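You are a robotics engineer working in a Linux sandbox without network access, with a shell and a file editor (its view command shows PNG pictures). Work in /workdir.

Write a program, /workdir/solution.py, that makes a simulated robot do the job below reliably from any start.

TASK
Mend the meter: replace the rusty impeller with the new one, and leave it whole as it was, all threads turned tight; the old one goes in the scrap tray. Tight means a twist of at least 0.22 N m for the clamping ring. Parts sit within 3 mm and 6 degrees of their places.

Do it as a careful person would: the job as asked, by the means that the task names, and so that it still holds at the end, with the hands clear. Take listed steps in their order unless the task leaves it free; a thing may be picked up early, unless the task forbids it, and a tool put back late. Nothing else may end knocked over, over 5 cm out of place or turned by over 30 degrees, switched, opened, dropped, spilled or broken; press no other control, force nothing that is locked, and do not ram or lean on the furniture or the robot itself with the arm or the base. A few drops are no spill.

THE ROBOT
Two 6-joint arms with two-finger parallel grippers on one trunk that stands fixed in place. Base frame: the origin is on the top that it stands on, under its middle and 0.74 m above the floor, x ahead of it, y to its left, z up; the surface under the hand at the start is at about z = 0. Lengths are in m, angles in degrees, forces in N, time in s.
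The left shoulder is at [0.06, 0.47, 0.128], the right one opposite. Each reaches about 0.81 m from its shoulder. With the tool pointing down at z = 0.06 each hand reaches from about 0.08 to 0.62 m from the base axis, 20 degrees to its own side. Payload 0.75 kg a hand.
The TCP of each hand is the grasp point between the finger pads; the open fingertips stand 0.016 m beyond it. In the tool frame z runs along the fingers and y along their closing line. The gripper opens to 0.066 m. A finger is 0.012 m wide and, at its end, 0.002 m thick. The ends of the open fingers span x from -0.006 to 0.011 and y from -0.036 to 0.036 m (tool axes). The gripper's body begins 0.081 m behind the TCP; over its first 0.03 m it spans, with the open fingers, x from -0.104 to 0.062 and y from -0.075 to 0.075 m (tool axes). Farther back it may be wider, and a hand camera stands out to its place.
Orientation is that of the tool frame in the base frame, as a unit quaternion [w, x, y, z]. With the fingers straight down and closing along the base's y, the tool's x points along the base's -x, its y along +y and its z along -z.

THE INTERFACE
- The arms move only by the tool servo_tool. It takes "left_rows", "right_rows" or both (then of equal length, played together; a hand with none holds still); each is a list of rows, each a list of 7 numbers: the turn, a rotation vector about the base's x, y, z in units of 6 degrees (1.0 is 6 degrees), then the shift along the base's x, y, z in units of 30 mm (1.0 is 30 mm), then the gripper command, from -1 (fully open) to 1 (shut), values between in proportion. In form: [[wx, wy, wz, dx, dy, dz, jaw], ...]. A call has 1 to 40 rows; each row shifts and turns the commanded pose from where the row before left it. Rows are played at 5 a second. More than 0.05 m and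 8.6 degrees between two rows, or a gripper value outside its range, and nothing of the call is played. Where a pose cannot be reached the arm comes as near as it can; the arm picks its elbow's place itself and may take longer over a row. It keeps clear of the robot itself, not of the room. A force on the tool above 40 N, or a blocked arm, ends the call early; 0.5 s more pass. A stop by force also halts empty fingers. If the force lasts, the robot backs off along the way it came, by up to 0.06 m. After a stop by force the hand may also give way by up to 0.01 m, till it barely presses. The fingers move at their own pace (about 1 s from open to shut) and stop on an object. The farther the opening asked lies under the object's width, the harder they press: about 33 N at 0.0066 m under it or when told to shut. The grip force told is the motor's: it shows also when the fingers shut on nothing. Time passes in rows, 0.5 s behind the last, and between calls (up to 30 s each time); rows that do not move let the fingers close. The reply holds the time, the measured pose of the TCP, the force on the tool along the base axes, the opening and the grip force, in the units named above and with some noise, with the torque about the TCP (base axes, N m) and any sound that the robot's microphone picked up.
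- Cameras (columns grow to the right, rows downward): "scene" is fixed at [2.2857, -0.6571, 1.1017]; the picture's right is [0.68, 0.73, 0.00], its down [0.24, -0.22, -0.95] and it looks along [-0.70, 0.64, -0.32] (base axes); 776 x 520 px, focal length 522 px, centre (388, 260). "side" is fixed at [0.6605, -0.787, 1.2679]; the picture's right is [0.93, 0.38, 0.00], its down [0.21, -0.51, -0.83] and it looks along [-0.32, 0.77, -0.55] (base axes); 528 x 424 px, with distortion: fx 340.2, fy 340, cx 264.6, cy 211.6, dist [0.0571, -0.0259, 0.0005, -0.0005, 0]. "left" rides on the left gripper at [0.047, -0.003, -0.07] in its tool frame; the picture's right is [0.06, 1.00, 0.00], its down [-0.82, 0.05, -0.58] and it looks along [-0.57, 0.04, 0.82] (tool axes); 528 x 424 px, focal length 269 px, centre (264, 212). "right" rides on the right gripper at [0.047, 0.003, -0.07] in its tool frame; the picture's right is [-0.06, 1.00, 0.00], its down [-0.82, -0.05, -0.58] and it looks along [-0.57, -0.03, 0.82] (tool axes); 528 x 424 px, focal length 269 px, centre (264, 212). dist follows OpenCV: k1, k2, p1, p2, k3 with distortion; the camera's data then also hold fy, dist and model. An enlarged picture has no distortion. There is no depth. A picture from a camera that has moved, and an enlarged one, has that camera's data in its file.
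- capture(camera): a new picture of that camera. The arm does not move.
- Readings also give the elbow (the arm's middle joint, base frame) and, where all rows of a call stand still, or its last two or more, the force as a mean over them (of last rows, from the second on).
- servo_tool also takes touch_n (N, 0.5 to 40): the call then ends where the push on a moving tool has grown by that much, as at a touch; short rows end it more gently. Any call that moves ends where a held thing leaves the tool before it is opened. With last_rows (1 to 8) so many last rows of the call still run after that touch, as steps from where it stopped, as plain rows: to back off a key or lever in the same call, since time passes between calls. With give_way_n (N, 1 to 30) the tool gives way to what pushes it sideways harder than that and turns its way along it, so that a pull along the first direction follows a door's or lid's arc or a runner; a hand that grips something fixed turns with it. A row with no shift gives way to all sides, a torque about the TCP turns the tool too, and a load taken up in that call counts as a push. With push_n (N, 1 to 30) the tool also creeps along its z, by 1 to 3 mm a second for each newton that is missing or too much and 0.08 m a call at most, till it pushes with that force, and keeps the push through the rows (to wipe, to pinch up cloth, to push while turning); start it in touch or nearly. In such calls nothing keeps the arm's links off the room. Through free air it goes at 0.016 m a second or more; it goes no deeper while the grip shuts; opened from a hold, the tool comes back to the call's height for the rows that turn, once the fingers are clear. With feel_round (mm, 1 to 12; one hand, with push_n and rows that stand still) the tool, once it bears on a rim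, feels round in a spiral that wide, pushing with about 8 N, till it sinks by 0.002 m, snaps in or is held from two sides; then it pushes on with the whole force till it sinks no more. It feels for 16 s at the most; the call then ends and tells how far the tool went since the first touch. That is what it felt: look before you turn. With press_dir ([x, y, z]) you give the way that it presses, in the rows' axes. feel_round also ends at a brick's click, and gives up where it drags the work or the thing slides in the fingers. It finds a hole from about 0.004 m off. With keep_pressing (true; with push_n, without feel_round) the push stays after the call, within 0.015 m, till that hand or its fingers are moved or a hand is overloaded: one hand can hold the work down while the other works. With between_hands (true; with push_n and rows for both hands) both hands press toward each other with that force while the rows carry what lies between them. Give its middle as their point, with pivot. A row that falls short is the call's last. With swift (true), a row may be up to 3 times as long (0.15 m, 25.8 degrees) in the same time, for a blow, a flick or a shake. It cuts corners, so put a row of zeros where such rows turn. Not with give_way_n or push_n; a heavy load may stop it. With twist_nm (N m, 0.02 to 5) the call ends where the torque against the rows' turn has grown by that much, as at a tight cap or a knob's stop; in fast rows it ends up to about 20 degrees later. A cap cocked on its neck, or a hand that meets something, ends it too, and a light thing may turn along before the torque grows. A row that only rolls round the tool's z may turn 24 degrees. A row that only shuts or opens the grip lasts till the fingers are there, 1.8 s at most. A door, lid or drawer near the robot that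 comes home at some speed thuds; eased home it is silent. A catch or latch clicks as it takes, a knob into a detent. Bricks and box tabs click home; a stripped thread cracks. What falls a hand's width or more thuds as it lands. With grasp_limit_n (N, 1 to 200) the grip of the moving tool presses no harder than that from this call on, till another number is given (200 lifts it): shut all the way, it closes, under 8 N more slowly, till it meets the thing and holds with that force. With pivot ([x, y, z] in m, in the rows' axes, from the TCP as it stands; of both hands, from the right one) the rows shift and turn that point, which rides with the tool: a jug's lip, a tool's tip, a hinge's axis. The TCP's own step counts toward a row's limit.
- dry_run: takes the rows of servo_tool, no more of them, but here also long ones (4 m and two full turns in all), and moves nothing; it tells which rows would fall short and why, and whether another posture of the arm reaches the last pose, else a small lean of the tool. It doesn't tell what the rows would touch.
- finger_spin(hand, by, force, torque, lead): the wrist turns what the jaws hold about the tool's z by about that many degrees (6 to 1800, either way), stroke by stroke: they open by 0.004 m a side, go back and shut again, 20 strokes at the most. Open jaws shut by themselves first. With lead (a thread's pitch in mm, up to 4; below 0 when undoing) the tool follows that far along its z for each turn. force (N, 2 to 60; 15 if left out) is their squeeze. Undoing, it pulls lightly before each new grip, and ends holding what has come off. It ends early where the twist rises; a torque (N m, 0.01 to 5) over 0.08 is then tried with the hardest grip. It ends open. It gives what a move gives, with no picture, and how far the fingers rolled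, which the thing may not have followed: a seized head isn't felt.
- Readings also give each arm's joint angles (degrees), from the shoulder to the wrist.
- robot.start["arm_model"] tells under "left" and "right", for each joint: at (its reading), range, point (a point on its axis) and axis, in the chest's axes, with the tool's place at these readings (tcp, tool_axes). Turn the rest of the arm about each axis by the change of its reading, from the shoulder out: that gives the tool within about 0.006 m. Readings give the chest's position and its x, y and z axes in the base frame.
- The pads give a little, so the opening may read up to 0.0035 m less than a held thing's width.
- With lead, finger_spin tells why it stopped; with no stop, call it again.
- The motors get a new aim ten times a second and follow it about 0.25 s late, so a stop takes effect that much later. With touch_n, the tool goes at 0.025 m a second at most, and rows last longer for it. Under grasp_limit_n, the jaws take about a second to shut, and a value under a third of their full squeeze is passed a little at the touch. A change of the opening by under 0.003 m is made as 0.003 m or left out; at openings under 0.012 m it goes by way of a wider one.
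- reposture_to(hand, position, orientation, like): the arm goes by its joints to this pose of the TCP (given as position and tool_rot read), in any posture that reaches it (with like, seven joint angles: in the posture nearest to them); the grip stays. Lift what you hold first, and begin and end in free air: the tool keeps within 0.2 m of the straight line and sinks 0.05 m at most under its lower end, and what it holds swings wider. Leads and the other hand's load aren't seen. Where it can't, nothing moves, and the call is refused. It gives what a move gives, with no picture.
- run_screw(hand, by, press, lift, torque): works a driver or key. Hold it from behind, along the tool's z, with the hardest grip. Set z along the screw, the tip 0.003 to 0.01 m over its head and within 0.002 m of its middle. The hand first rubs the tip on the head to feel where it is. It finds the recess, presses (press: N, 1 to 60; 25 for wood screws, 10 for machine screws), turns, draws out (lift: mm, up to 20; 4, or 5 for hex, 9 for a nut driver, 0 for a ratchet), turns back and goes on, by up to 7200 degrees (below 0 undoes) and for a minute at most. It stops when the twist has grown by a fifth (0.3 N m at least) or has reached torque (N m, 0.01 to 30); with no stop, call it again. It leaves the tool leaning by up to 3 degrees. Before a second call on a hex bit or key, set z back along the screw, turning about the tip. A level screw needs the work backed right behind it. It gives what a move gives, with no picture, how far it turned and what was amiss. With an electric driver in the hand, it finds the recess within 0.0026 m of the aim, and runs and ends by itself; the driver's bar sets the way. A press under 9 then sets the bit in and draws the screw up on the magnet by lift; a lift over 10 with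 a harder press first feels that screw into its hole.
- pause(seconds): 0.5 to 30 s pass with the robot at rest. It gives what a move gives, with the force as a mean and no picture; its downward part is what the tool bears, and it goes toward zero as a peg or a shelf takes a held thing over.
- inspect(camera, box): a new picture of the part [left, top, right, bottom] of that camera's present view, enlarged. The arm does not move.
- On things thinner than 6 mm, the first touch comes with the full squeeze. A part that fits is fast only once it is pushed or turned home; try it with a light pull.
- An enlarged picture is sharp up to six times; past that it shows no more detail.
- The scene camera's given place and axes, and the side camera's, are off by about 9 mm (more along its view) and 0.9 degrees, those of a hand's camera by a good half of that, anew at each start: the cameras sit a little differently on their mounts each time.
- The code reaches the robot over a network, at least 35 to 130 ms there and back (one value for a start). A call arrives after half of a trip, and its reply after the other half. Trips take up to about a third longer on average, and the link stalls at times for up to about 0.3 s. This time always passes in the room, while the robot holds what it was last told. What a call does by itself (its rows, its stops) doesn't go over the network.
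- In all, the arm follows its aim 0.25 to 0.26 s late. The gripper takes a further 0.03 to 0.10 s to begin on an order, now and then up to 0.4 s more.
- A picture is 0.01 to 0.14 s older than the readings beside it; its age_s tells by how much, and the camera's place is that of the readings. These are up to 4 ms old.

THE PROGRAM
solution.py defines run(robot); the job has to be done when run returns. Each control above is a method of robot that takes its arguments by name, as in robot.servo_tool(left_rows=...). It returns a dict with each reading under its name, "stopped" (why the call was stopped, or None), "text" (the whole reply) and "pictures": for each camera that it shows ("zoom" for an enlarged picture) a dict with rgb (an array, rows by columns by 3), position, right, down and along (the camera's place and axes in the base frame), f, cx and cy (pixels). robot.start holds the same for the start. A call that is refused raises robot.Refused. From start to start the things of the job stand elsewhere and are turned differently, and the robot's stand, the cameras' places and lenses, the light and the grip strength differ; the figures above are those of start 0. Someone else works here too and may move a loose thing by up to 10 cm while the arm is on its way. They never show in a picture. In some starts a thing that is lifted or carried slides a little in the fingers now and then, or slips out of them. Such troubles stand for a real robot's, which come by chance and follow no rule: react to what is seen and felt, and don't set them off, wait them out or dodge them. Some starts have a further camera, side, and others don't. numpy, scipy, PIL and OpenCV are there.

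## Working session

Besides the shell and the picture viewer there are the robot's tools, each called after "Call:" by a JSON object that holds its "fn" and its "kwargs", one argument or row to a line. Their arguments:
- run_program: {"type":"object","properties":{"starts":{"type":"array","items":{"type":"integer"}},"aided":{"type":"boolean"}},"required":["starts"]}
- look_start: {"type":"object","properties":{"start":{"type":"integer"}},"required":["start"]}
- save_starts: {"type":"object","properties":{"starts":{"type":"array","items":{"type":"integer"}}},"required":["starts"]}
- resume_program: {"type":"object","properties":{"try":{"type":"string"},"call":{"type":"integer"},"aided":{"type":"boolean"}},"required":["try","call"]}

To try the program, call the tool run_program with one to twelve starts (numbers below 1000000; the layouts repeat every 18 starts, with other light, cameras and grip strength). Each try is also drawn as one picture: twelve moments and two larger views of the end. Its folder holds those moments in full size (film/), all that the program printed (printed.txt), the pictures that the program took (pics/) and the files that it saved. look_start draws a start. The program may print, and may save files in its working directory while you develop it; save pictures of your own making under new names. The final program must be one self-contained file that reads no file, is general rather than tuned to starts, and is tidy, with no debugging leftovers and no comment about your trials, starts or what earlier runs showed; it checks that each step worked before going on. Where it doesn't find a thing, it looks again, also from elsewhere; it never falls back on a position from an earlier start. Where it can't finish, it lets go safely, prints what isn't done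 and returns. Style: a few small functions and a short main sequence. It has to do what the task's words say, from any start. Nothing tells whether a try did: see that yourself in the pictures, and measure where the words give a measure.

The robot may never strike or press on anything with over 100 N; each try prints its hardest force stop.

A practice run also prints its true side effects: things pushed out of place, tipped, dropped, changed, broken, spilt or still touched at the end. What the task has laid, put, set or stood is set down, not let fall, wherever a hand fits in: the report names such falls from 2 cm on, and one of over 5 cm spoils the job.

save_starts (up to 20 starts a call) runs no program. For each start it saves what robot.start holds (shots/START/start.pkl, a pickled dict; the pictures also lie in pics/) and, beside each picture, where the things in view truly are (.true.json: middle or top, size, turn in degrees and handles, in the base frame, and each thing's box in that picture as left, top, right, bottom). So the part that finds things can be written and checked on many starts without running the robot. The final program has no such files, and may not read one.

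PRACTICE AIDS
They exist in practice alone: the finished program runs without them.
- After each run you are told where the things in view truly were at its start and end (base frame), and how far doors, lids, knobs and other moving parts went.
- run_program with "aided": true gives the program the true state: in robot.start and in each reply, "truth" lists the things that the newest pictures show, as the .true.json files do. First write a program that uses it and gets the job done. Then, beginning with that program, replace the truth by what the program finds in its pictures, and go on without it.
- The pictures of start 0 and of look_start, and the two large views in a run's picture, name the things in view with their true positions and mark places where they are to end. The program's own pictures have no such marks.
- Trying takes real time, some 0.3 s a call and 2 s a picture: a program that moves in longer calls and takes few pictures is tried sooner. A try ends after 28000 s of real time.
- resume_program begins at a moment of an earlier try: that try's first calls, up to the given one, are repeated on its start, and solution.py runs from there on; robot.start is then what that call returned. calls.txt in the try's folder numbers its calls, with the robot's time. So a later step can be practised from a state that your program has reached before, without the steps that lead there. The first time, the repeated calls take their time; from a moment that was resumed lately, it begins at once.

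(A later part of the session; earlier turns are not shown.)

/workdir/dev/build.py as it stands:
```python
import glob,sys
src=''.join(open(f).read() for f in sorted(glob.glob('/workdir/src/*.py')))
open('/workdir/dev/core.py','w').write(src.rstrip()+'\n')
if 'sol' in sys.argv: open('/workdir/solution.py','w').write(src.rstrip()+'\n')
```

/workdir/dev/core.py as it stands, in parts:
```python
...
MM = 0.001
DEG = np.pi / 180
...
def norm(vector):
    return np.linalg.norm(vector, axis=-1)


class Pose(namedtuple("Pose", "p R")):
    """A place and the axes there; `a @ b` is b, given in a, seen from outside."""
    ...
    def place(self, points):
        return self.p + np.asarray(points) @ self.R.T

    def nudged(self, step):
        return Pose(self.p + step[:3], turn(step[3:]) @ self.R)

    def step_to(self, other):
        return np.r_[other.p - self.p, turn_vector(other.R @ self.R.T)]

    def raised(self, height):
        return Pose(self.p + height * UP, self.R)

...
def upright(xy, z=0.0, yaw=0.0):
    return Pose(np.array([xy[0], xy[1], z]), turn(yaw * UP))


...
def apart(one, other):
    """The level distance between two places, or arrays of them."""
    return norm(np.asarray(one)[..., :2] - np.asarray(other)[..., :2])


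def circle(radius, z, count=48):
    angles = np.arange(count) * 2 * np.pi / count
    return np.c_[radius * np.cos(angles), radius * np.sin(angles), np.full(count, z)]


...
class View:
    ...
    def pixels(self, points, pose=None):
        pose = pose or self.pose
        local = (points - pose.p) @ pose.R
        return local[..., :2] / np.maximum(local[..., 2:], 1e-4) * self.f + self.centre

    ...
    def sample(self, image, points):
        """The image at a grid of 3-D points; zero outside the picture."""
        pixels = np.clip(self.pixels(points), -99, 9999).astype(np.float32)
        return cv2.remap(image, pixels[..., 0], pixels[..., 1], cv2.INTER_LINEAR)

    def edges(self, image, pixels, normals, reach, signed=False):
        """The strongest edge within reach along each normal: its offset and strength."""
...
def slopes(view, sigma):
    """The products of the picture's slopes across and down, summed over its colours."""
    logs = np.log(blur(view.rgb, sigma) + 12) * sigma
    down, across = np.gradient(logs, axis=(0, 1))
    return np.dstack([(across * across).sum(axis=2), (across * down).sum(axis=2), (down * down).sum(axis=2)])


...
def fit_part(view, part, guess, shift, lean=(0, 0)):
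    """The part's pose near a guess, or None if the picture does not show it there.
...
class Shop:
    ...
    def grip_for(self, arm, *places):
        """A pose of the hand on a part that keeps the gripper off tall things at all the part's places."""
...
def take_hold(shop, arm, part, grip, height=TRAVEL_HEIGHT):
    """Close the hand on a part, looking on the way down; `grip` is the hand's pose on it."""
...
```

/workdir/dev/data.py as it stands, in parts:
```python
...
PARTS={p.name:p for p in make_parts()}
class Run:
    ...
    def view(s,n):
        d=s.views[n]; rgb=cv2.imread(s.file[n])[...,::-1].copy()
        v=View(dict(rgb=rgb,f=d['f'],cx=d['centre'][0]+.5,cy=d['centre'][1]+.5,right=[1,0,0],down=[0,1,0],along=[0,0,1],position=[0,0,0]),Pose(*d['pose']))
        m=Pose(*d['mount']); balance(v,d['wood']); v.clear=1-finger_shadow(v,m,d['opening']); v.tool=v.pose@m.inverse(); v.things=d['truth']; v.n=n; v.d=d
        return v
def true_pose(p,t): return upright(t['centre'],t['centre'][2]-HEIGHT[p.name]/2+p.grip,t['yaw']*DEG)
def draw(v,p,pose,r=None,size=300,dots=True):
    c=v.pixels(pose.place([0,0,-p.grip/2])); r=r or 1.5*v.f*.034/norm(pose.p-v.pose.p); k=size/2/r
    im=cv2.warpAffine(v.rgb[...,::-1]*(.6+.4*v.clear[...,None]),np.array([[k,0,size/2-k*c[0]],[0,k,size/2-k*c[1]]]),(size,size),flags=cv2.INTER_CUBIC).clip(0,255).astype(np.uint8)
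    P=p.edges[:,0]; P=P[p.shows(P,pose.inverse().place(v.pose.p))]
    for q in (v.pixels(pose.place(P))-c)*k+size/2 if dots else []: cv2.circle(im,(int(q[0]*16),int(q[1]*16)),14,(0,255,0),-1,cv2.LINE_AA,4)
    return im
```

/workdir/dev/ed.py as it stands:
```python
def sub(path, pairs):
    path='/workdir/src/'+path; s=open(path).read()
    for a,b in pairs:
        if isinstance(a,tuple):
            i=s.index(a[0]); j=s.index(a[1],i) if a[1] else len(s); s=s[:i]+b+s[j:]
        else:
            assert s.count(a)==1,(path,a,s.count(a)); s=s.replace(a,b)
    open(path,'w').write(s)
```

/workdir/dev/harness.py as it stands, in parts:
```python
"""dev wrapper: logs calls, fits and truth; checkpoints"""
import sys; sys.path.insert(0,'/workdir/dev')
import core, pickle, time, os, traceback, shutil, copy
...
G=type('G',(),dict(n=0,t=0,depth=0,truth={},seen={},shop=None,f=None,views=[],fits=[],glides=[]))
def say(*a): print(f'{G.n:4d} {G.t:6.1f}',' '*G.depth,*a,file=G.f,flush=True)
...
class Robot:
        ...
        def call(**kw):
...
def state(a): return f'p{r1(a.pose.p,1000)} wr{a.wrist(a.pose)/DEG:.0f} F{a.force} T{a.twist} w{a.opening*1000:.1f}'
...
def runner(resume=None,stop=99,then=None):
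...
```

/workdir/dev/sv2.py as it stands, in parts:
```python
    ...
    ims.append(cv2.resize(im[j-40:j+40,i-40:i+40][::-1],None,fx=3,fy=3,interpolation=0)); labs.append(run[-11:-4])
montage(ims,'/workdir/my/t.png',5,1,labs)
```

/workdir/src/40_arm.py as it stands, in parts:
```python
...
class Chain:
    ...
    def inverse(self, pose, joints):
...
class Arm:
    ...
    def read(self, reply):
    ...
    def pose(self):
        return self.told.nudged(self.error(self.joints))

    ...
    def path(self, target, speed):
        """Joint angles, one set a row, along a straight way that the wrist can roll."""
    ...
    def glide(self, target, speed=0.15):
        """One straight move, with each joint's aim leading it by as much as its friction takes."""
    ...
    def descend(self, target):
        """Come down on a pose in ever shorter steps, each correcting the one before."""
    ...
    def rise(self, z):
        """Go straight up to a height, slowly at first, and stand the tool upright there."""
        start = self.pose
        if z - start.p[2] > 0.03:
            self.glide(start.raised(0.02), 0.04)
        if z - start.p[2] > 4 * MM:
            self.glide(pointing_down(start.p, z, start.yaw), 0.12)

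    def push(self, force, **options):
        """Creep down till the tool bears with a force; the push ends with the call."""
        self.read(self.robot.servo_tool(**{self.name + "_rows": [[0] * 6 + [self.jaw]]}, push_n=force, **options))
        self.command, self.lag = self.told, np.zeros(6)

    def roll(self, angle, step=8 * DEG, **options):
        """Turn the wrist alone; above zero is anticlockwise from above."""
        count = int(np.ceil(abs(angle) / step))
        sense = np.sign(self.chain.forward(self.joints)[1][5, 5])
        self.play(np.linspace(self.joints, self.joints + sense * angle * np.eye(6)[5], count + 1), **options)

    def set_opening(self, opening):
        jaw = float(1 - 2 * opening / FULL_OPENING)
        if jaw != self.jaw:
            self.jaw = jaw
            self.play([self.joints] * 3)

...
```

```bash
cd /workdir; cut -c1-200 runs/027_start7/log.txt
```

```text
 297    0.0  take_hold right hood ([0. 0. 0.] y-45 t0.0)
 298  438.1     set_opening r 0.066 p[247.6  -4.5 125.1] wr7 F[ 1.8  2.5 -4.3] T0.08 w65.9
 299  439.1     glide r miss [-0.9  1.7  7.2  1.  -0.6  0.4] p[246.7  -2.8 157.2] wr7 F[ 1.4  1.9 -5. ] T0.03 w65.9
 300  440.9     glide r miss [ 3.1 -2.3  0.5  0.1 -0.   0. ] p[387.1 -69.3 157.7] wr-6 F[ -9.4 -11.8  -4.1] T0.08 w65.9
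 301  441.9     glide r miss [-3.3  1.6  1.1 -0.3  0.   0.2] p[380.7 -65.4 111.1] wr-7 F[0.5 1.1 3.1] T0.11 w65.9
 302  441.9     look 302 [-2.3 -3.8  0.1  1.1 -0.4  0.3] 
 302  441.9   FIT hood pic 302 [0.73 1.  ] step [ 0.9 -1.   0.   0.   0.   0. ] err [ 1. -5.  0.] tilt 0.0/0 yaw 90/90.0
 303  443.9     glide r miss [ 1.6  0.6  0.8  0.3 -0.1 -0.1] p[386.6 -67.4  97.6] wr-6 F[ -8.6 -10.7  -2.5] T0.03 w65.9
 304  445.1     glide r miss [-0.6 -0.2 -1.2  0.1  0.1 -0.2] p[384.4 -68.3  87.2] wr-7 F[6.  6.4 1.5] T0.12 w65.9
 305  446.1     glide r miss [-0.8 -0.8 -1.4 -0.   0.1 -0.2] p[384.2 -68.8  82.8] wr-7 F[-1.8 -2.1  1.2] T-0.01 w65.9
 306  447.0     glide r miss [ 0.9  0.9  1.4  0.2  0.1 -0.2] p[385.9 -67.1  81.4] wr-7 F[-8.3 -8.  -0.5] T-0.06 w65.9
 307  447.0     look 307 [ 0.8  1.1  0.2 -0.2  0.1  0.1] 
 307  447.0   FIT hood pic 307 [0.74 1.  ] step [0.1 0.2 0.  0.  0.  0. ] err [ 1.  -4.9  0. ] tilt 0.0/0 yaw 90/90.0
 308  448.6     glide r miss [-0.2 -0.9 -0.6 -0.1  0.2  0.1] p[384.8 -68.8  65.8] wr-6 F[1.1 1.1 3.8] T-0.1 w65.9
 309  449.7     glide r miss [-1.2  0.3  0.2 -0.   0.1  0.2] p[383.8 -67.6  58.4] wr-6 F[1.  1.  2.6] T0.05 w65.9
 310  450.9     glide r miss [0.5 0.4 0.6 0.  0.  0.3] p[385.6 -67.5  54.8] wr-6 F[1.2 0.4 3.8] T0.08 w65.9
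 311  451.9     glide r miss [-0.4 -0.6 -0.2 -0.   0.1  0.1] p[384.7 -68.4  49.8] wr-6 F[0.3 0.4 3.3] T0.1 w65.9
 312  453.2     set_opening r 0 p[384.6 -68.1  48.9] wr-6 F[6.1 7.2 7. ] T0.14 w55.0
 313  454.0    glide r miss [ 0.5  0.9 -0.7  0.2 -0.1 -0. ] p[385.  -67.2  68.3] wr-6 F[ 0.6  1.2 -4.5] T-0.01 w55.0
 314  455.0    glide r miss [-0.5 -1.5  0.7 -0.1 -0.   0. ] p[384.5 -68.7  61.9] wr-6 F[0.9 2.  3.3] T-0.01 w55.0
 315  456.1    glide r miss [ 0.5 -0.1  0.8  0.  -0.1  0. ] p[385.6 -67.3  55.1] wr-6 F[1.1 0.3 3.8] T0.11 w55.0
 316  456.9    push r 5 p[385.1 -67.4  52.3] wr-7 F[-0.3 -0.7  3.7] T0.12 w55.0
 316  456.9  time_s: 456.9
left_position: [0.2995, 0.4621, 0.327]
left_tool_rot: [0.001, 0.045, 0.996, 0.074]
left_force: [-0.6, 0.3, -0.6]
left_moment: [0.01, -0.01, 0.0]
left_grip_width: 0.0324
left_grasp_force: 0.0
left_joint angles: [8.9, -19.5, 0.0, 91.3, -8.9, 108.9, 0.8]
left_elbow: [0.0161, 0.4771, 0.4309]
right_position: [0.3844, -0.0655, 0.0528]
right_tool_rot: [-0.015, -0.394, 0.919, -0.003]
right_force: [-0.3, -0.7, 3.7]
right_moment: [-0.07, 0.09, 0.12]
right_grip_width: 0.055
right_grasp_force: 32.8
right_joint angles: [51.1, 38.5, 0.0, 65.6, 0.4, 77.6, 4.5]
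right_elbow: [0.2069, -0.2879, 0.3259]
right joints allow a turn about the tool's z of: [170.0, -180.0]
chest position: [0.0001, 0.0001, 0.1279]
chest axes: [[1.0, 0.0, 0.0], [0.0, 1.0, 0.0], [0.0, 0.0, 1.0]]
 317  458.1  raw (0, 0, 0) {} p[385.  -67.6  51.7] wr-6 F[-1.2 -1.5  2.5] T0.09 w55.0
 318  458.9  raw (0, 0, 2) {} p[384.9 -67.6  51.5] wr-7 F[-1.  -1.6  1.2] T0.12 w55.0
 319  459.8  raw (0, 0, 2) {} p[383.9 -68.5  51.5] wr-7 F[-3.4 -4.3 -0.6] T0.08 w55.0
 320  460.6  raw (0, 0, 2) {} p[383.4 -69.   51.6] wr-6 F[-4.8 -6.1 -1.1] T0.09 w55.0
 321  461.4  raw (0, 0, 2) {} p[383.  -69.5  51.7] wr-6 F[-2.6 -3.8 -1.8] T0.06 w55.0
 322  462.2  raw (0, 0, 2) {} p[382.5 -70.   52.3] wr-6 F[-4.2 -6.5 -2.4] T0.11 w55.0
 323  463.1  raw (0, 0, 2) {} p[382.4 -69.9  53.9] wr-7 F[-3.6 -4.9 -3.2] T0.04 w55.0
 324  464.0  raw (0, 0, 2) {} p[382.7 -69.5  55.9] wr-7 F[-3.6 -4.7 -3.3] T0.03 w55.0
 325  464.9  raw (0, 0, 2) {} p[382.8 -69.5  57.4] wr-6 F[-3.9 -5.5 -3.5] T0.07 w55.0
 326  465.8    glide r miss [ 0.8  1.7  0.6  0.2  0.1 -0. ] p[383.6 -67.7  78. ] wr-7 F[ 1.   1.7 -5.2] T0.08 w55.0
 327  466.8    glide r miss [-1.  -1.2  1.5 -0.3  0.2  0. ] p[382.6 -68.9  72.5] wr-7 F[-1.5 -1.8  1.7] T0.08 w55.0
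 328  468.0    glide r miss [-0.3  0.1 -1.2  0.2 -0.1 -0. ] p[383.3 -67.6  62.8] wr-7 F[1.5 1.8 2.4] T-0.07 w55.0
 329  469.1    push r 25 p[383.1 -67.6  58.9] wr-7 F[0.5 0.9 2.9] T-0.03 w55.0
 329  469.1  time_s: 469.1
left_position: [0.2995, 0.4621, 0.327]
left_tool_rot: [0.001, 0.045, 0.996, 0.074]
left_force: [0.2, -0.3, -0.1]
left_moment: [0.02, -0.01, -0.06]
left_grip_width: 0.0324
left_grasp_force: 0.0
left_joint angles: [8.9, -19.5, 0.0, 91.3, -8.9, 108.9, 0.8]
left_elbow: [0.0161, 0.4771, 0.4309]
right_position: [0.3825, -0.0656, 0.0594]
right_tool_rot: [-0.021, -0.394, 0.919, -0.005]
right_force: [0.5, 0.9, 2.9]
right_moment: [-0.13, -0.01, -0.03]
right_grip_width: 0.055
right_grasp_force: 32.9
right_joint angles: [51.2, 38.5, 0.0, 64.3, 0.6, 79.6, 4.6]
right_elbow: [0.2058, -0.288, 0.3258]
right joints allow a turn about the tool's z of: [170.0, -180.0]
chest position: [0.0001, 0.0001, 0.1279]
chest axes: [[1.0, 0.0, 0.0], [0.0, 1.0, 0.0], [0.0, 0.0, 1.0]]
 330  470.3  raw (0, 0, 0) {} p[383.  -67.7  58.5] wr-7 F[0.9 0.7 2.9] T-0.05 w55.0
 331  471.1  raw (0, 0, 2) {} p[383.4 -67.7  58.3] wr-7 F[0.1 0.3 1.7] T-0.09 w55.0
 332  471.9  raw (0, 0, 2) {} p[382.4 -68.7  58.3] wr-7 F[-2.1 -3.5 -1.5] T-0.04 w55.0
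 333  472.7  raw (0, 0, 2) {} p[381.7 -69.8  58.2] wr-7 F[-6.  -7.5 -0.9] T-0.05 w55.0
 334  473.6  raw (0, 0, 2) {} p[380.9 -70.4  58.7] wr-7 F[-6.  -6.4 -2.3] T-0.07 w55.0
 335  474.4  raw (0, 0, 2) {} p[381.2 -70.5  59.9] wr-7 F[-6.1 -6.3 -1.9] T-0.06 w55.0
 336  475.2  raw (0, 0, 2) {} p[381.5 -70.1  61.4] wr-7 F[-6.5 -6.1 -2.1] T-0.05 w55.0
 337  476.0  raw (0, 0, 2) {} p[381.3 -70.4  61.6] wr-7 F[-2.3 -2.4 -2.3] T-0.05 w55.0
 338  476.9  raw (0, 0, 2) {} p[381.6 -70.1  64. ] wr-7 F[-4.1 -4.6 -2.7] T0.01 w55.0
 339  477.7    glide r miss [ 0.5  0.9  0.3  0.1  0.  -0. ] p[382.1 -69.3  84.3] wr-7 F[ 1.3  1.9 -4.6] T0.03 w55.0
 340  478.7    glide r miss [-0.2 -1.   2.3 -0.2 -0.1  0. ] p[381.9 -70.3  79.6] wr-7 F[0.8 0.4 3.1] T0.05 w55.0
 341  479.9    glide r miss [-0.  -0.6 -0.9 -0.2 -0.1  0. ] p[382.1 -69.9  69.4] wr-7 F[1.6 0.8 2.9] T0.08 w55.0
 342  480.8  raw (0, 0, -2) {} p[382.4 -69.4  67.9] wr-7 F[1.7 1.1 3.3] T0.11 w55.0
 343  481.6  raw (0, 0, -2) {} p[382.  -69.9  65.7] wr-7 F[0.7 0.6 3.3] T0.1 w55.0
 344  482.4  raw (0, 0, -2) {} p[382.4 -69.2  63.8] wr-7 F[0.8 0.9 2.7] T0.09 w55.0
 345  483.2  raw (0, 0, -2) {} p[382.2 -69.1  61.3] wr-7 F[-0.5 -0.9  2.3] T0.06 w55.0
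 346  484.1  raw (0, 0, -2) {} p[382.2 -69.6  58.8] wr-7 F[2.  1.7 3.2] T0.12 w55.0
 347  484.9  raw (0, 0, -2) {} p[382.2 -69.1  58. ] wr-7 F[ 0.5 -0.2  2.8] T0.1 w55.0
 348  485.7  raw (0, 0, -2) {} p[381.9 -69.9  55.1] wr-7 F[1.1 1.6 2.6] T0.13 w55.0
 349  486.5  raw (0, 0, -2) {} p[381.9 -69.5  53.4] wr-7 F[0.4 0.6 2.8] T0.06 w55.0
 350  487.3  raw (0, 0, -2) {} p[382.  -69.2  51.6] wr-7 F[0.9 0.  3. ] T0.08 w55.0
 351  488.1  raw (0, 0, -2) {} p[381.7 -69.6  50. ] wr-7 F[0.2 0.8 5.4] T0.05 w55.0
 352  489.0    push r 1 p[381.7 -69.6  50. ] wr-7 F[-0.9 -1.4  4.2] T0.07 w55.0
 353  490.2  raw (0, 0, 0) {} p[381.7 -69.6  49.9] wr-7 F[-0.9 -1.2  4.4] T0.06 w55.0
 354  491.4    set_opening r 0.066 p[381.8 -69.   49.5] wr-7 F[1.5 1.1 2.7] T0.0 w65.9
 355  492.2  raw (0, 0, 2) {} p[381.3 -69.4  48.8] wr-7 F[3.  2.  1.5] T-0.05 w65.9
 356  493.1  raw (0, 0, 2) {} p[380.5 -70.2  48.8] wr-7 F[-0.6 -0.2 -0.6] T-0.08 w65.9
 357  493.9  raw (0, 0, 2) {} p[380.  -71.   49.1] wr-7 F[-2.  -3.9 -0.6] T-0.07 w65.9
 358  494.7  raw (0, 0, 2) {} p[379.  -71.4  50.3] wr-7 F[-5.5 -7.  -1.5] T0.02 w65.9
 359  495.6  raw (0, 0, 2) {} p[378.8 -71.6  50.4] wr-7 F[-4.  -3.8 -1.9] T0.04 w65.9
 360  496.4  raw (0, 0, 2) {} p[379.  -71.2  52.6] wr-7 F[-4.1 -6.2 -1.6] T0.03 w65.9
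 361  497.2  raw (0, 0, 2) {} p[378.6 -71.7  52.8] wr-7 F[-4.1 -5.1 -2. ] T0.05 w65.9
 362  498.0  raw (0, 0, 2) {} p[378.7 -71.7  54.9] wr-7 F[-3.2 -4.  -3.2] T0.02 w65.9
 363  499.3    glide r miss [ 1.3  1.8  1.2  0.  -0.1 -0. ] p[380.  -70.   76.1] wr-7 F[ 0.7  1.  -4.1] T0.01 w65.9
 364  500.8    glide r miss [-0.4  1.3  1.2  0.3 -0.2  0.2] p[378.3 -70.4 151.2] wr-7 F[ 0.9  0.2 -5. ] T-0.04 w65.9
 364  500.8  PRINT The meter is mended.
 364  500.8  make_way
 365  502.0     glide r miss [-0.4  0.5  1.2  0.2 -0.1  0. ] p[377.9 -69.9 172.3] wr-7 F[-10.5 -12.3  -4.7] T-0.1 w65.9
 366  504.1     glide r miss [-38.3 -49.1   4.3   0.5  -0.3  -0.2] p[ 340.  -119.5  324.3] wr-7 F[5.1 7.  3.2] T-0.09 w65.9
 367  507.3     glide r miss [-13.    0.3  -8.6   0.   -0.   -0. ] p[ 287.  -449.7  315.7] wr-0 F[6.1 1.3 4.7] T-0.17 w65.9
 368  508.2     glide r miss [ 2.5  1.2 -2.4 -0.1  0.1 -0. ] p[ 302.5 -448.8  317.6] wr-0 F[-4.9  0.7 -6.4] T-0.1 w65.9
 368  508.2  END cpu 2 rss 257
```

```bash
cd /workdir; cat > /tmp/e.py <<'EOF'
import sys; sys.path.insert(0,'/workdir/dev')
from ed import sub
sub('40_arm.py',[
(("    def push(self, force","    def roll("),'''    def push(self, force, rows=8, **options):
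        """Creep down till the tool bears with a force; the push ends with the call."""
        before = self.told
        self.read(self.robot.servo_tool(**{self.name + "_rows": [[0] * 6 + [self.jaw]] * rows}, push_n=force, **options))
        self.command = self.command.nudged(before.step_to(self.told))

'''),
])
EOF
python3 /tmp/e.py; python3 dev/build.py
cat > solution.py <<'EOF'
import sys; sys.path.insert(0,'/workdir/dev')
from harness import *
def raw(arm,d=(0,0,0),n=1,tag='',**o):
    r=arm.robot.servo_tool(**{arm.name+'_rows':[[0,0,0,*[float(x)/30/n for x in d],arm.jaw]]*n},**o); arm.read(r)
    arm.command=arm.told if r['stopped'] else Pose(arm.command.p+np.array(d)*MM,arm.command.R)
    say('raw',d,o,state(arm))
def then(shop,_):
    hood=shop.parts[0]; arm=shop.arms[1]
    core.take_hold(shop,arm,hood,shop.grip_for(arm,hood.pose))
    for f in 5,25:
        arm.glide(hood.pose.raised(.02)@arm.hold.inverse()); arm.descend(hood.pose.raised(.003)@arm.hold.inverse())
        arm.push(f); say([l for l in G.reply['text'].split('\n') if not l.startswith(('left_','right_','chest','truth'))])
        raw(arm,n=3)
        if f==25:
            arm.push(1); raw(arm,n=3)
        for k in range(6): raw(arm,(0,0,2))
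        arm.lag=-arm.lag
    arm.glide(hood.pose.raised(.02)@arm.hold.inverse()); arm.descend(hood.pose.raised(.003)@arm.hold.inverse())
    for k in range(3): raw(arm,(0,0,-6))
    arm.push(1); raw(arm,n=3)
    arm.set_opening(.066)
    arm.part=None; arm.rise(.15)
run=runner('024_start7/ck7',7,then)
EOF
```

```text
(no output)
```

Call:
{"fn": "resume_program", "kwargs": {
  "try": "024_start7",
  "call": 297,
  "aided": false
}}

```text
start 7: the program ran to its end; ended at 502 s after 55 calls; force stops 0; side effects: none; picture: runs/028_start7/film.png
truly, at the start (base frame, m): new impeller middle [0.141, -0.071, 0.025], turned 142.0 degrees; meter register middle [0.245, 0.0, 0.087], turned 90.0 degrees; meter hood middle [0.245, 0.0, 0.077], turned 90.0 degrees; scrap top [0.02, 0.14, 0.004], turned 90.0 degrees; scrap tray middle [0.02, 0.14, 0.015], turned 90.0 degrees
truly, at the end (base frame, m): sealing plate middle [0.245, 0.0, 0.07], turned 90.0 degrees; meter register middle [0.247, -0.193, 0.013], turned 92.0 degrees; clamping ring middle [0.363, -0.177, 0.008], turned 31.0 degrees; meter hood middle [0.383, -0.064, 0.027], turned 90.0 degrees; rusty impeller middle [0.011, 0.139, 0.029], turned 90.0 degrees; scrap top [0.02, 0.14, 0.004], turned 90.0 degrees
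The meter is mended.
```

```bash
cd /workdir; sed -n '/set_opening r 0 /,/PRINT/p' runs/028_start7/log.txt | cut -c1-400
```

```text
 312  453.7     set_opening r 0 p[383.9 -66.8  48.6] wr-6 F[2.9 2.9 4.6] T0.06 w55.0
 313  454.5    glide r miss [ 0.4  1.4  0.2  0.1  0.  -0.1] p[385.2 -66.3  68.8] wr-6 F[ 0.4  1.4 -4.6] T0.04 w55.0
 314  455.5    glide r miss [ 0.7 -2.2  1.1 -0.  -0.  -0.1] p[385.5 -69.9  61.3] wr-6 F[2.3 4.1 1.5] T-0.05 w55.0
 315  456.8    glide r miss [-0.6 -0.   0.1  0.2  0.2  0.1] p[384.2 -67.7  56. ] wr-6 F[-0.4 -0.6  3.3] T-0.03 w55.0
 316  457.8    glide r miss [-0.2 -0.2 -0.8  0.1  0.   0.1] p[384.5 -67.9  50.8] wr-6 F[-1.8 -1.2  3.4] T0.0 w55.0
 317  460.0    push r 5 p[384.9 -67.6  48.5] wr-6 F[-1.5 -0.1  6.3] T-0.04 w55.0
 317  460.0  ['time_s: 460.0', "right joints allow a turn about the tool's z of: [170.0, -170.0]"]
 318  461.2  raw (0, 0, 0) {} p[384.9 -67.6  48.5] wr-6 F[-0.2  0.   6.5] T-0.01 w55.0
 319  462.1  raw (0, 0, 2) {} p[384.9 -67.6  48.6] wr-6 F[-1.9 -1.9  3.7] T-0.03 w55.0
 320  462.9  raw (0, 0, 2) {} p[384.7 -67.9  48.6] wr-6 F[-3.2 -2.6  0.8] T-0.02 w55.0
 321  463.7  raw (0, 0, 2) {} p[383.5 -69.1  48.9] wr-6 F[-5.6 -6.9 -0.4] T-0.01 w55.0
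 322  464.5  raw (0, 0, 2) {} p[383.4 -69.3  48.9] wr-6 F[-3.5 -4.1  0.3] T-0.04 w55.0
 323  465.3  raw (0, 0, 2) {} p[382.9 -70.   49. ] wr-6 F[-5.2 -6.3 -2.4] T-0.02 w55.0
 324  466.1  raw (0, 0, 2) {} p[382.4 -70.3  50.2] wr-6 F[-6.6 -6.8 -2.1] T-0.04 w55.0
 325  467.0    glide r miss [ 0.  -1.9 -7.7 -0.8  0.6 -0. ] p[384.8 -69.5  60.9] wr-6 F[ 0.  -0.2 -4.4] T0.04 w55.0
 326  468.2    glide r miss [ 0.6 -1.1  1.1 -0.3  0.4 -0. ] p[385.4 -68.8  57.3] wr-6 F[ 8.  10.2 -0.1] T0.06 w55.0
 327  469.3    glide r miss [ 0.7 -0.9  0.1  0.1  0.  -0. ] p[385.4 -68.6  51.7] wr-6 F[5.4 4.9 0.9] T0.06 w55.0
 328  471.6    push r 25 p[388.6 -65.1  46. ] wr-6 F[-1.4 -4.  23.3] T0.05 w55.0
 328  471.6  ['time_s: 471.6', "right joints allow a turn about the tool's z of: [170.0, -180.0]"]
 329  472.8  raw (0, 0, 0) {} p[388.7 -65.   45.9] wr-6 F[-2.5 -4.1 23.9] T0.04 w55.0
 330  475.0    push r 1 p[386.4 -67.3  46. ] wr-6 F[-4.5 -5.5  2.4] T0.05 w55.0
 331  476.2  raw (0, 0, 0) {} p[386.4 -67.3  46. ] wr-6 F[-2.5 -4.9  3.3] T0.05 w55.0
 332  477.1  raw (0, 0, 2) {} p[385.9 -67.8  46. ] wr-6 F[-5.7 -7.9  2.4] T0.06 w55.0
 333  477.9  raw (0, 0, 2) {} p[385.5 -68.2  46. ] wr-6 F[-2.2 -4.3  2.3] T0.05 w55.0
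 334  478.7  raw (0, 0, 2) {} p[384.2 -69.1  46.2] wr-6 F[-5.3 -6.8  0.2] T0.04 w55.0
 335  479.5  raw (0, 0, 2) {} p[383.8 -69.5  46.3] wr-6 F[-3.2 -5.  -0.3] T0.06 w55.0
 336  480.4  raw (0, 0, 2) {} p[383.6 -70.1  47.7] wr-6 F[-6.8 -7.6 -0.8] T0.05 w55.0
 337  481.2  raw (0, 0, 2) {} p[383.1 -70.7  48.2] wr-6 F[-4.4 -6.5 -1.4] T0.05 w55.0
 338  482.0    glide r miss [-5.2  2.8 -3.7 -0.5  0.5  0.5] p[379.6 -64.9  64.9] wr-6 F[ 2.2  2.3 -4.7] T0.1 w55.0
 339  483.2    glide r miss [ 0.6 -0.5  4.5  0.1 -0.1 -0.1] p[385.4 -68.2  62.8] wr-6 F[ 5.9  7.6 -0.1] T0.01 w55.0
 340  484.5    glide r miss [-1.1 -0.9 -2.2 -0.3  0.  -0. ] p[383.6 -68.5  49.4] wr-6 F[1.6 0.3 3.3] T-0.05 w55.0
 341  485.3  raw (0, 0, -6) {} p[384.2 -67.6  46.4] wr-6 F[1.  0.1 6.2] T0.03 w55.0
 342  486.1  raw (0, 0, -6) {} p[384.8 -67.5  45.8] wr-6 F[ 2.   2.5 13.9] T-0.04 w55.0
 343  487.0  raw (0, 0, -6) {} p[384.9 -67.5  45.8] wr-6 F[ 0.4  0.9 18.2] T-0.04 w55.0
 344  489.2    push r 1 p[384.4 -68.   45.8] wr-6 F[ 1.2 -0.5  5.6] T-0.02 w55.0
 345  490.4  raw (0, 0, 0) {} p[384.4 -67.9  45.8] wr-6 F[-0.4  0.   5. ] T-0.07 w55.0
 346  492.1    set_opening r 0.066 p[384.7 -68.2  45.8] wr-6 F[-1.9 -2.   0.2] T0.05 w65.9
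 347  493.3    glide r miss [-0.6  1.4 -4.4  0.2  0.2 -0.1] p[384.1 -66.9  61.4] wr-6 F[ 1.4  1.2 -4.9] T0.0 w65.9
 348  494.7    glide r miss [ 2.1 -0.7  0.2  0.  -0.1 -0.2] p[386.8 -68.9 150.2] wr-6 F[ 1.3  2.1 -4.5] T-0.04 w65.9
 348  494.7  PRINT The meter is mended.
```

```bash
cd /workdir; cat dev/mont.py; cat > dev/fv.py <<'EOF'
from data import *
name=sys.argv[1]; ims=[]
for run in sys.argv[2:]:
    R=Run(run); p=PARTS[name]; seen=set()
    fs=[f for f in R.fits if f['part']==name and f['result']]
    held=[f for f in fs if R.views[f['n']]['part']==name and len(f['args'])>1]; free=[f for f in fs if R.views[f['n']]['part']!=name]
    for f in [held[0],held[-1],free[1 if len(free)>2 else 0],free[-1]]:
        v=R.view(f['n']); r=Pose(*f['result']); im=draw(v,p,r,size=400,r=1.15*v.f*.034/norm(r.p-v.pose.p))
        cv2.putText(im,f"{run} {f['n']} t{r.tilt/DEG:.1f}/{f['truth'] and f['truth']['tilt']}",(4,14),0,.45,(255,255,255),1); ims.append(im)
cv2.imwrite('/workdir/my/t.png',np.vstack([np.hstack(ims[i:i+4]) for i in range(0,len(ims),4)]))
EOF
cd dev; python3 fv.py plate 024_start1 024_start4 024_start7
```

```text
import sys,glob,cv2,numpy as np,os
def montage(ims,out,cols=4,scale=1.0,labels=None):
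    r=[]
    H=max(i.shape[0] for i in ims);W=max(i.shape[1] for i in ims)
    for k,im in enumerate(ims):
        c=np.zeros((H,W,3),np.uint8); c[:im.shape[0],:im.shape[1]]=im
        c=cv2.resize(c,None,fx=scale,fy=scale,interpolation=cv2.INTER_AREA if scale<=1 else cv2.INTER_CUBIC)
        if labels: cv2.putText(c,str(labels[k]),(5,c.shape[0]-8),0,0.5,(0,255,255),1)
        r.append(c)
    while len(r)%cols: r.append(r[0]*0)
    cv2.imwrite(out,np.vstack([np.hstack(r[i:i+cols]) for i in range(0,len(r),cols)]))
if __name__=='__main__':
    out,cols,scale=sys.argv[1],int(sys.argv[2]),float(sys.argv[3]); fs=sys.argv[4:]
    montage([cv2.imread(f) for f in fs],out,cols,scale,[os.path.basename(f)[:-4] for f in fs])
```

View /workdir/my/t.png

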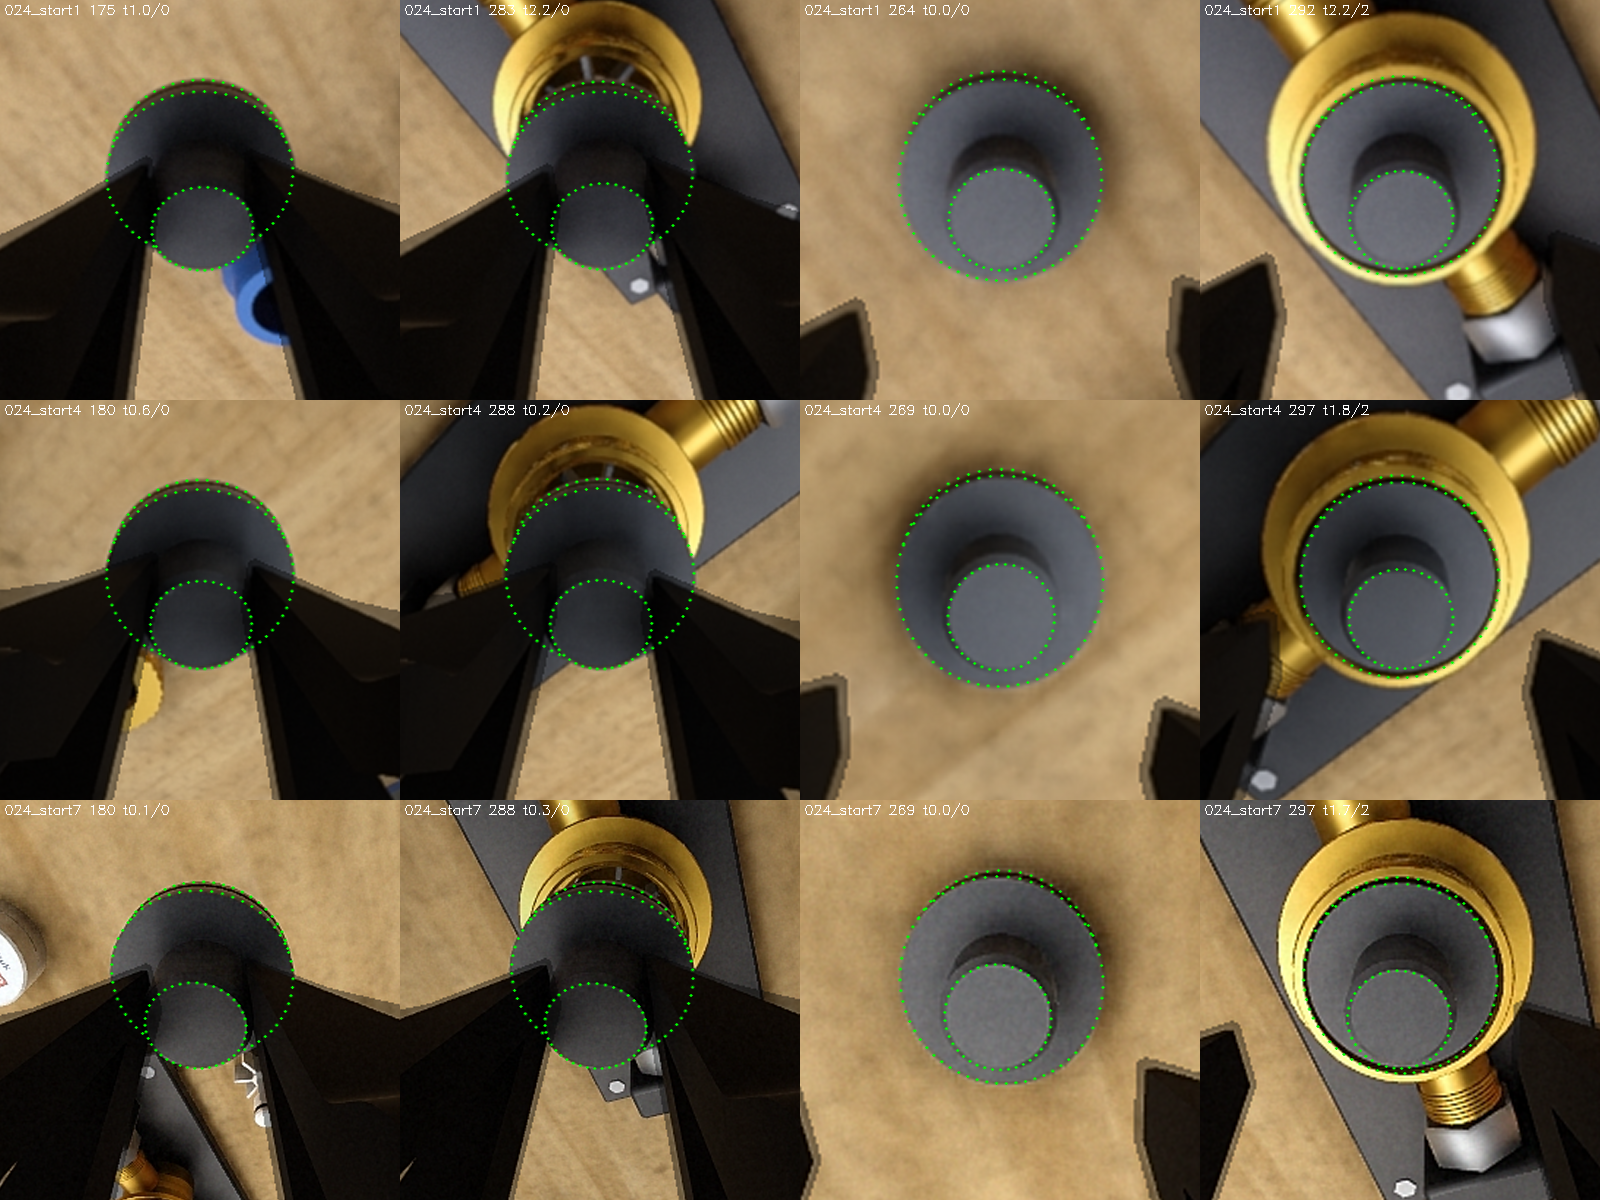

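```bash
cd /workdir; ls src; cd dev; python3 fv.py ring 024_start1 024_start4 024_start9
```

```text
10_geometry.py
20_view.py
25_fingers.py
30_bench.py
35_parts.py
40_arm.py
50_survey.py
60_handling.py
70_main.py
```

View /workdir/my/t.png

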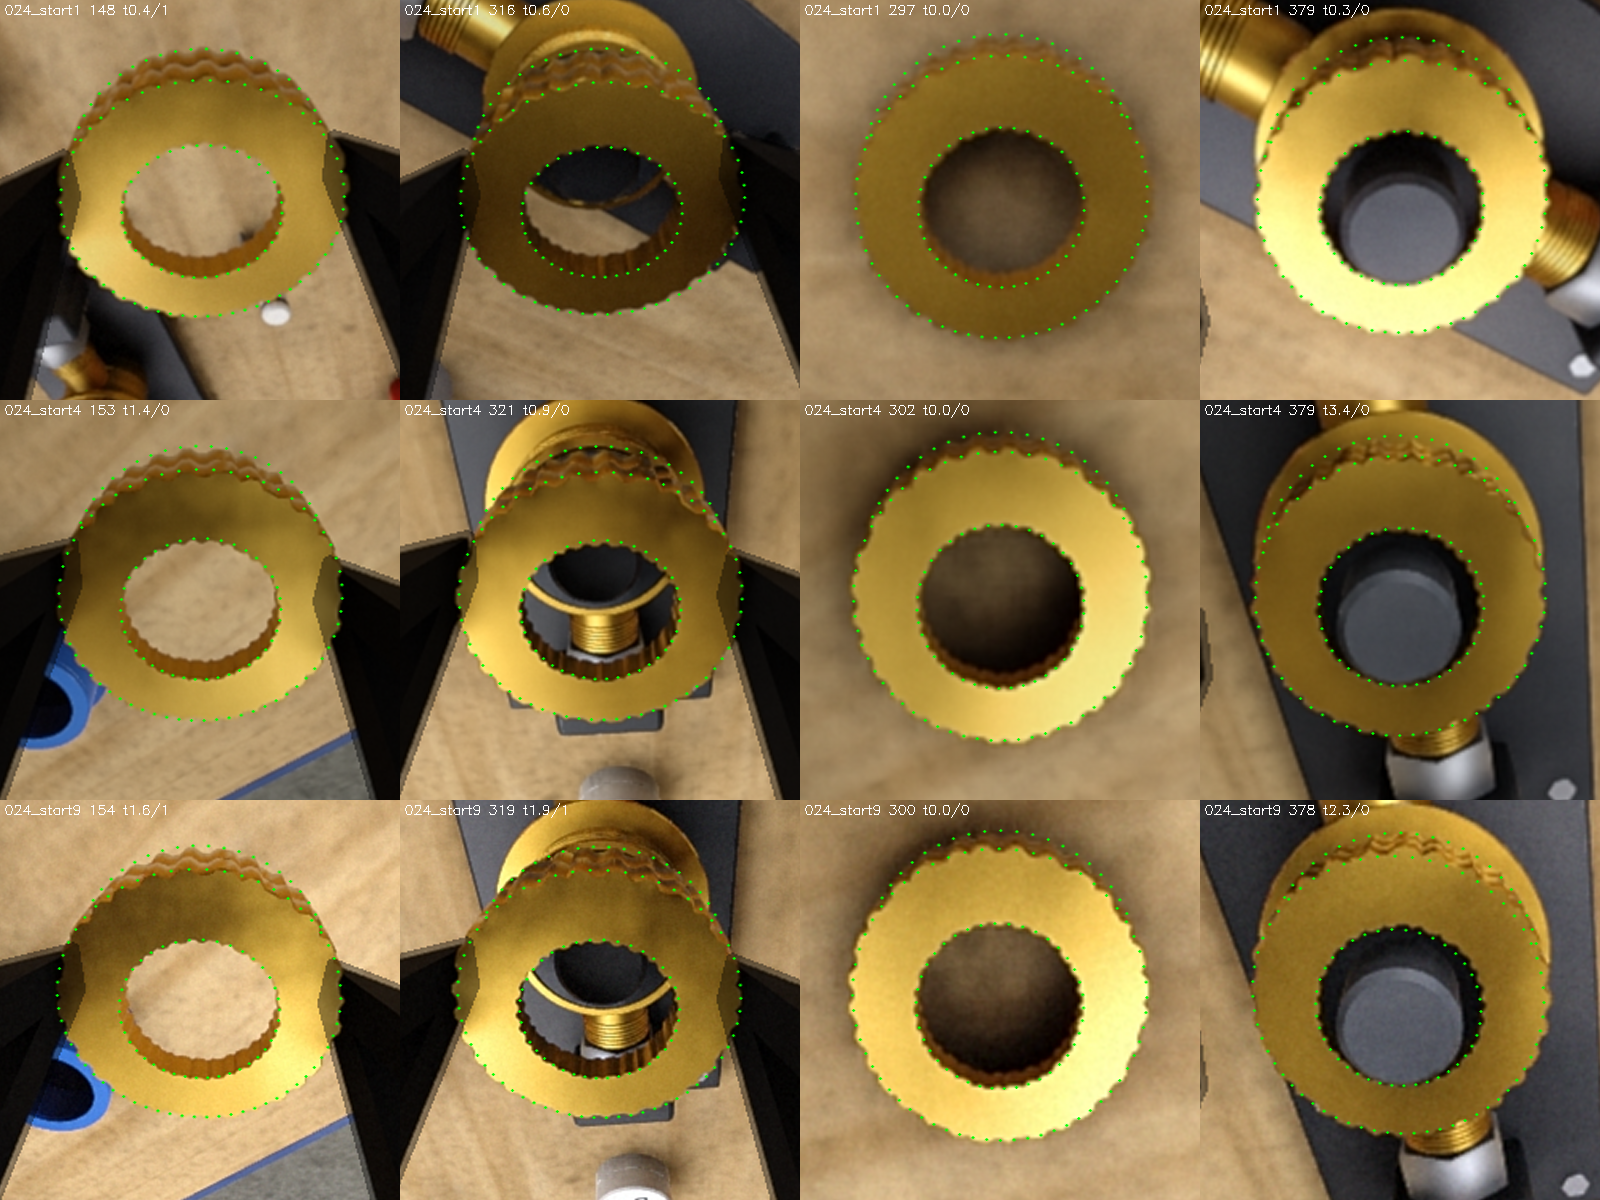

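```bash
cd /workdir/dev; cat > lab.py <<'EOF'
from data import *
RUNS='023_start0 023_start5 024_start1 024_start2 024_start3 024_start4 024_start6 024_start7 024_start8 024_start9'.split()
def labelled(name,runs=RUNS):
    out=[]
    for run in runs:
        R=Run(run); p=PARTS[name]; seen=set()
        for f in R.fits:
            if f['part']!=name or not f['result'] or not f['truth'] or f['n'] in seen or f['truth']['tilt']>1: continue
            r=Pose(*f['result']); t=true_pose(p,f['truth'])
            if apart(r.p,t.p)>.012: continue
            seen.add(f['n']); v=R.view(f['n']); v.held=R.views[f['n']]['part']==name; v.run=run
            v.inmeter=apart(t.p,R.d['meter'][0])<.015 and not v.held
            v.true=fit_part(v,p,upright(r.p,t.p[2],r.yaw),(3,3,0))
            if v.true: out.append(v)
    return out
if __name__=='__main__':
    ims=[]
    for name in sys.argv[1:]:
        p=PARTS[name]; V=labelled(name); print(name,len(V),sum(v.held for v in V))
        rs=np.arange(2,36,.25); zs=np.arange(-4,60,.5); M=np.zeros((len(zs),len(rs),3))
        for v in V:
            S=slopes(v,1.0); eye=v.true.inverse().place(v.pose.p); a=np.arctan2(eye[1],eye[0])
            for c,(lo,hi) in enumerate([(-50,50),(50,130),(130,230)]):
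                ang=a+np.linspace(lo,hi,10)*DEG
                if c==1: ang=np.r_[ang,2*a-ang]
                Z,Rr,A=np.meshgrid(zs*MM-p.grip,rs*MM,ang,indexing='ij')
                P=np.stack([Rr*np.cos(A),Rr*np.sin(A),Z],-1).reshape(-1,len(ang),3); T=np.stack([-np.sin(A),np.cos(A),0*A],-1).reshape(P.shape)*MM
                P,Q=v.true.place(P),v.true.place(P+T); al=v.pixels(Q)-v.pixels(P); x,y=np.moveaxis(al/norm(al)[...,None],-1,0)
                xx,xy,yy=np.moveaxis(v.sample(S,P),-1,0); ac=np.sqrt(abs(y*y*xx-2*x*y*xy+x*x*yy)); le=np.sqrt(abs(x*x*xx+2*x*y*xy+y*y*yy))
                cl=v.sample(v.clear,P); M[...,c]+=(((ac-le)/(ac+le+.05))*cl).mean(1).reshape(M.shape[:2])/len(V)
        im=cv2.resize((M[::-1]*330).clip(0,255).astype(np.uint8),None,fx=3,fy=6,interpolation=cv2.INTER_CUBIC)
        px=lambda r,z:(int((r-2)*12+1.5),int((59.5-z)*12+3))
        for e in p.edges[:,0]: cv2.circle(im,px(norm(e[:2])/MM,(e[2]+p.grip)/MM),4,(0,255,255),1)
        for r in range(5,36,5): cv2.putText(im,str(r),px(r-.5,-3.5),0,.4,(255,255,255),1)
        for z in range(0,60,5): cv2.putText(im,str(z),px(2,z-.3),0,.4,(255,255,255),1)
        ims.append(im)
        S=M.sum(2); pk=(S==cv2.dilate(S,np.ones((7,7))))&(S>.5)
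        for i,j in zip(*np.nonzero(pk)): print('  r',rs[j],'z',zs[i],M[i,j].round(2))
    cv2.imwrite('/workdir/my/t.png',np.hstack(ims))
EOF
time python3 lab.py ring plate "new impeller" "rusty impeller"
```

```text
ring 77 38
  r 26.25 z -4.0 [0.21 0.01 0.28]
  r 28.75 z 1.0 [0.32 0.12 0.1 ]
  r 14.75 z 11.5 [0.45 0.42 0.5 ]
  r 28.5 z 15.5 [0.3  0.31 0.45]
  r 16.0 z 16.0 [0.45 0.45 0.51]
plate 66 36
  r 11.5 z 8.5 [ 0.42  0.12 -0.01]
  r 21.75 z 9.0 [0.6  0.42 0.42]
  r 17.75 z 17.0 [0.18 0.12 0.48]
  r 14.5 z 21.0 [0.2  0.09 0.46]
  r 11.5 z 25.5 [0.36 0.2  0.5 ]
  r 10.0 z 27.5 [0.49 0.35 0.53]
new impeller 51 19
  r 22.0 z -4.0 [0.27 0.23 0.  ]
  r 23.75 z -3.0 [0.27 0.22 0.01]
  r 23.75 z 2.0 [0.26 0.21 0.05]
  r 24.0 z 7.5 [0.26 0.18 0.07]
  r 20.5 z 9.0 [0.26 0.21 0.03]
  r 24.25 z 10.5 [0.25 0.16 0.1 ]
  r 23.25 z 15.5 [0.24 0.16 0.14]
  r 22.0 z 18.0 [0.24 0.17 0.14]
  r 32.5 z 19.5 [0.21 0.16 0.16]
  r 20.75 z 22.5 [0.2  0.18 0.15]
  r 25.0 z 31.0 [0.2  0.13 0.19]
  r 23.25 z 34.0 [0.19 0.16 0.19]
  r 6.75 z 47.5 [0.52 0.39 0.59]
  r 5.5 z 50.0 [0.48 0.42 0.6 ]
rusty impeller 34 21
  r 3.75 z 16.5 [ 0.39  0.27 -0.  ]
  r 4.25 z 41.5 [ 0.5   0.06 -0.01]
  r 6.75 z 47.5 [0.33 0.18 0.58]
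  r 5.5 z 50.0 [0.5  0.26 0.62]
real	1m43.849s
user	1m39.022s
sys	0m6.191s
```

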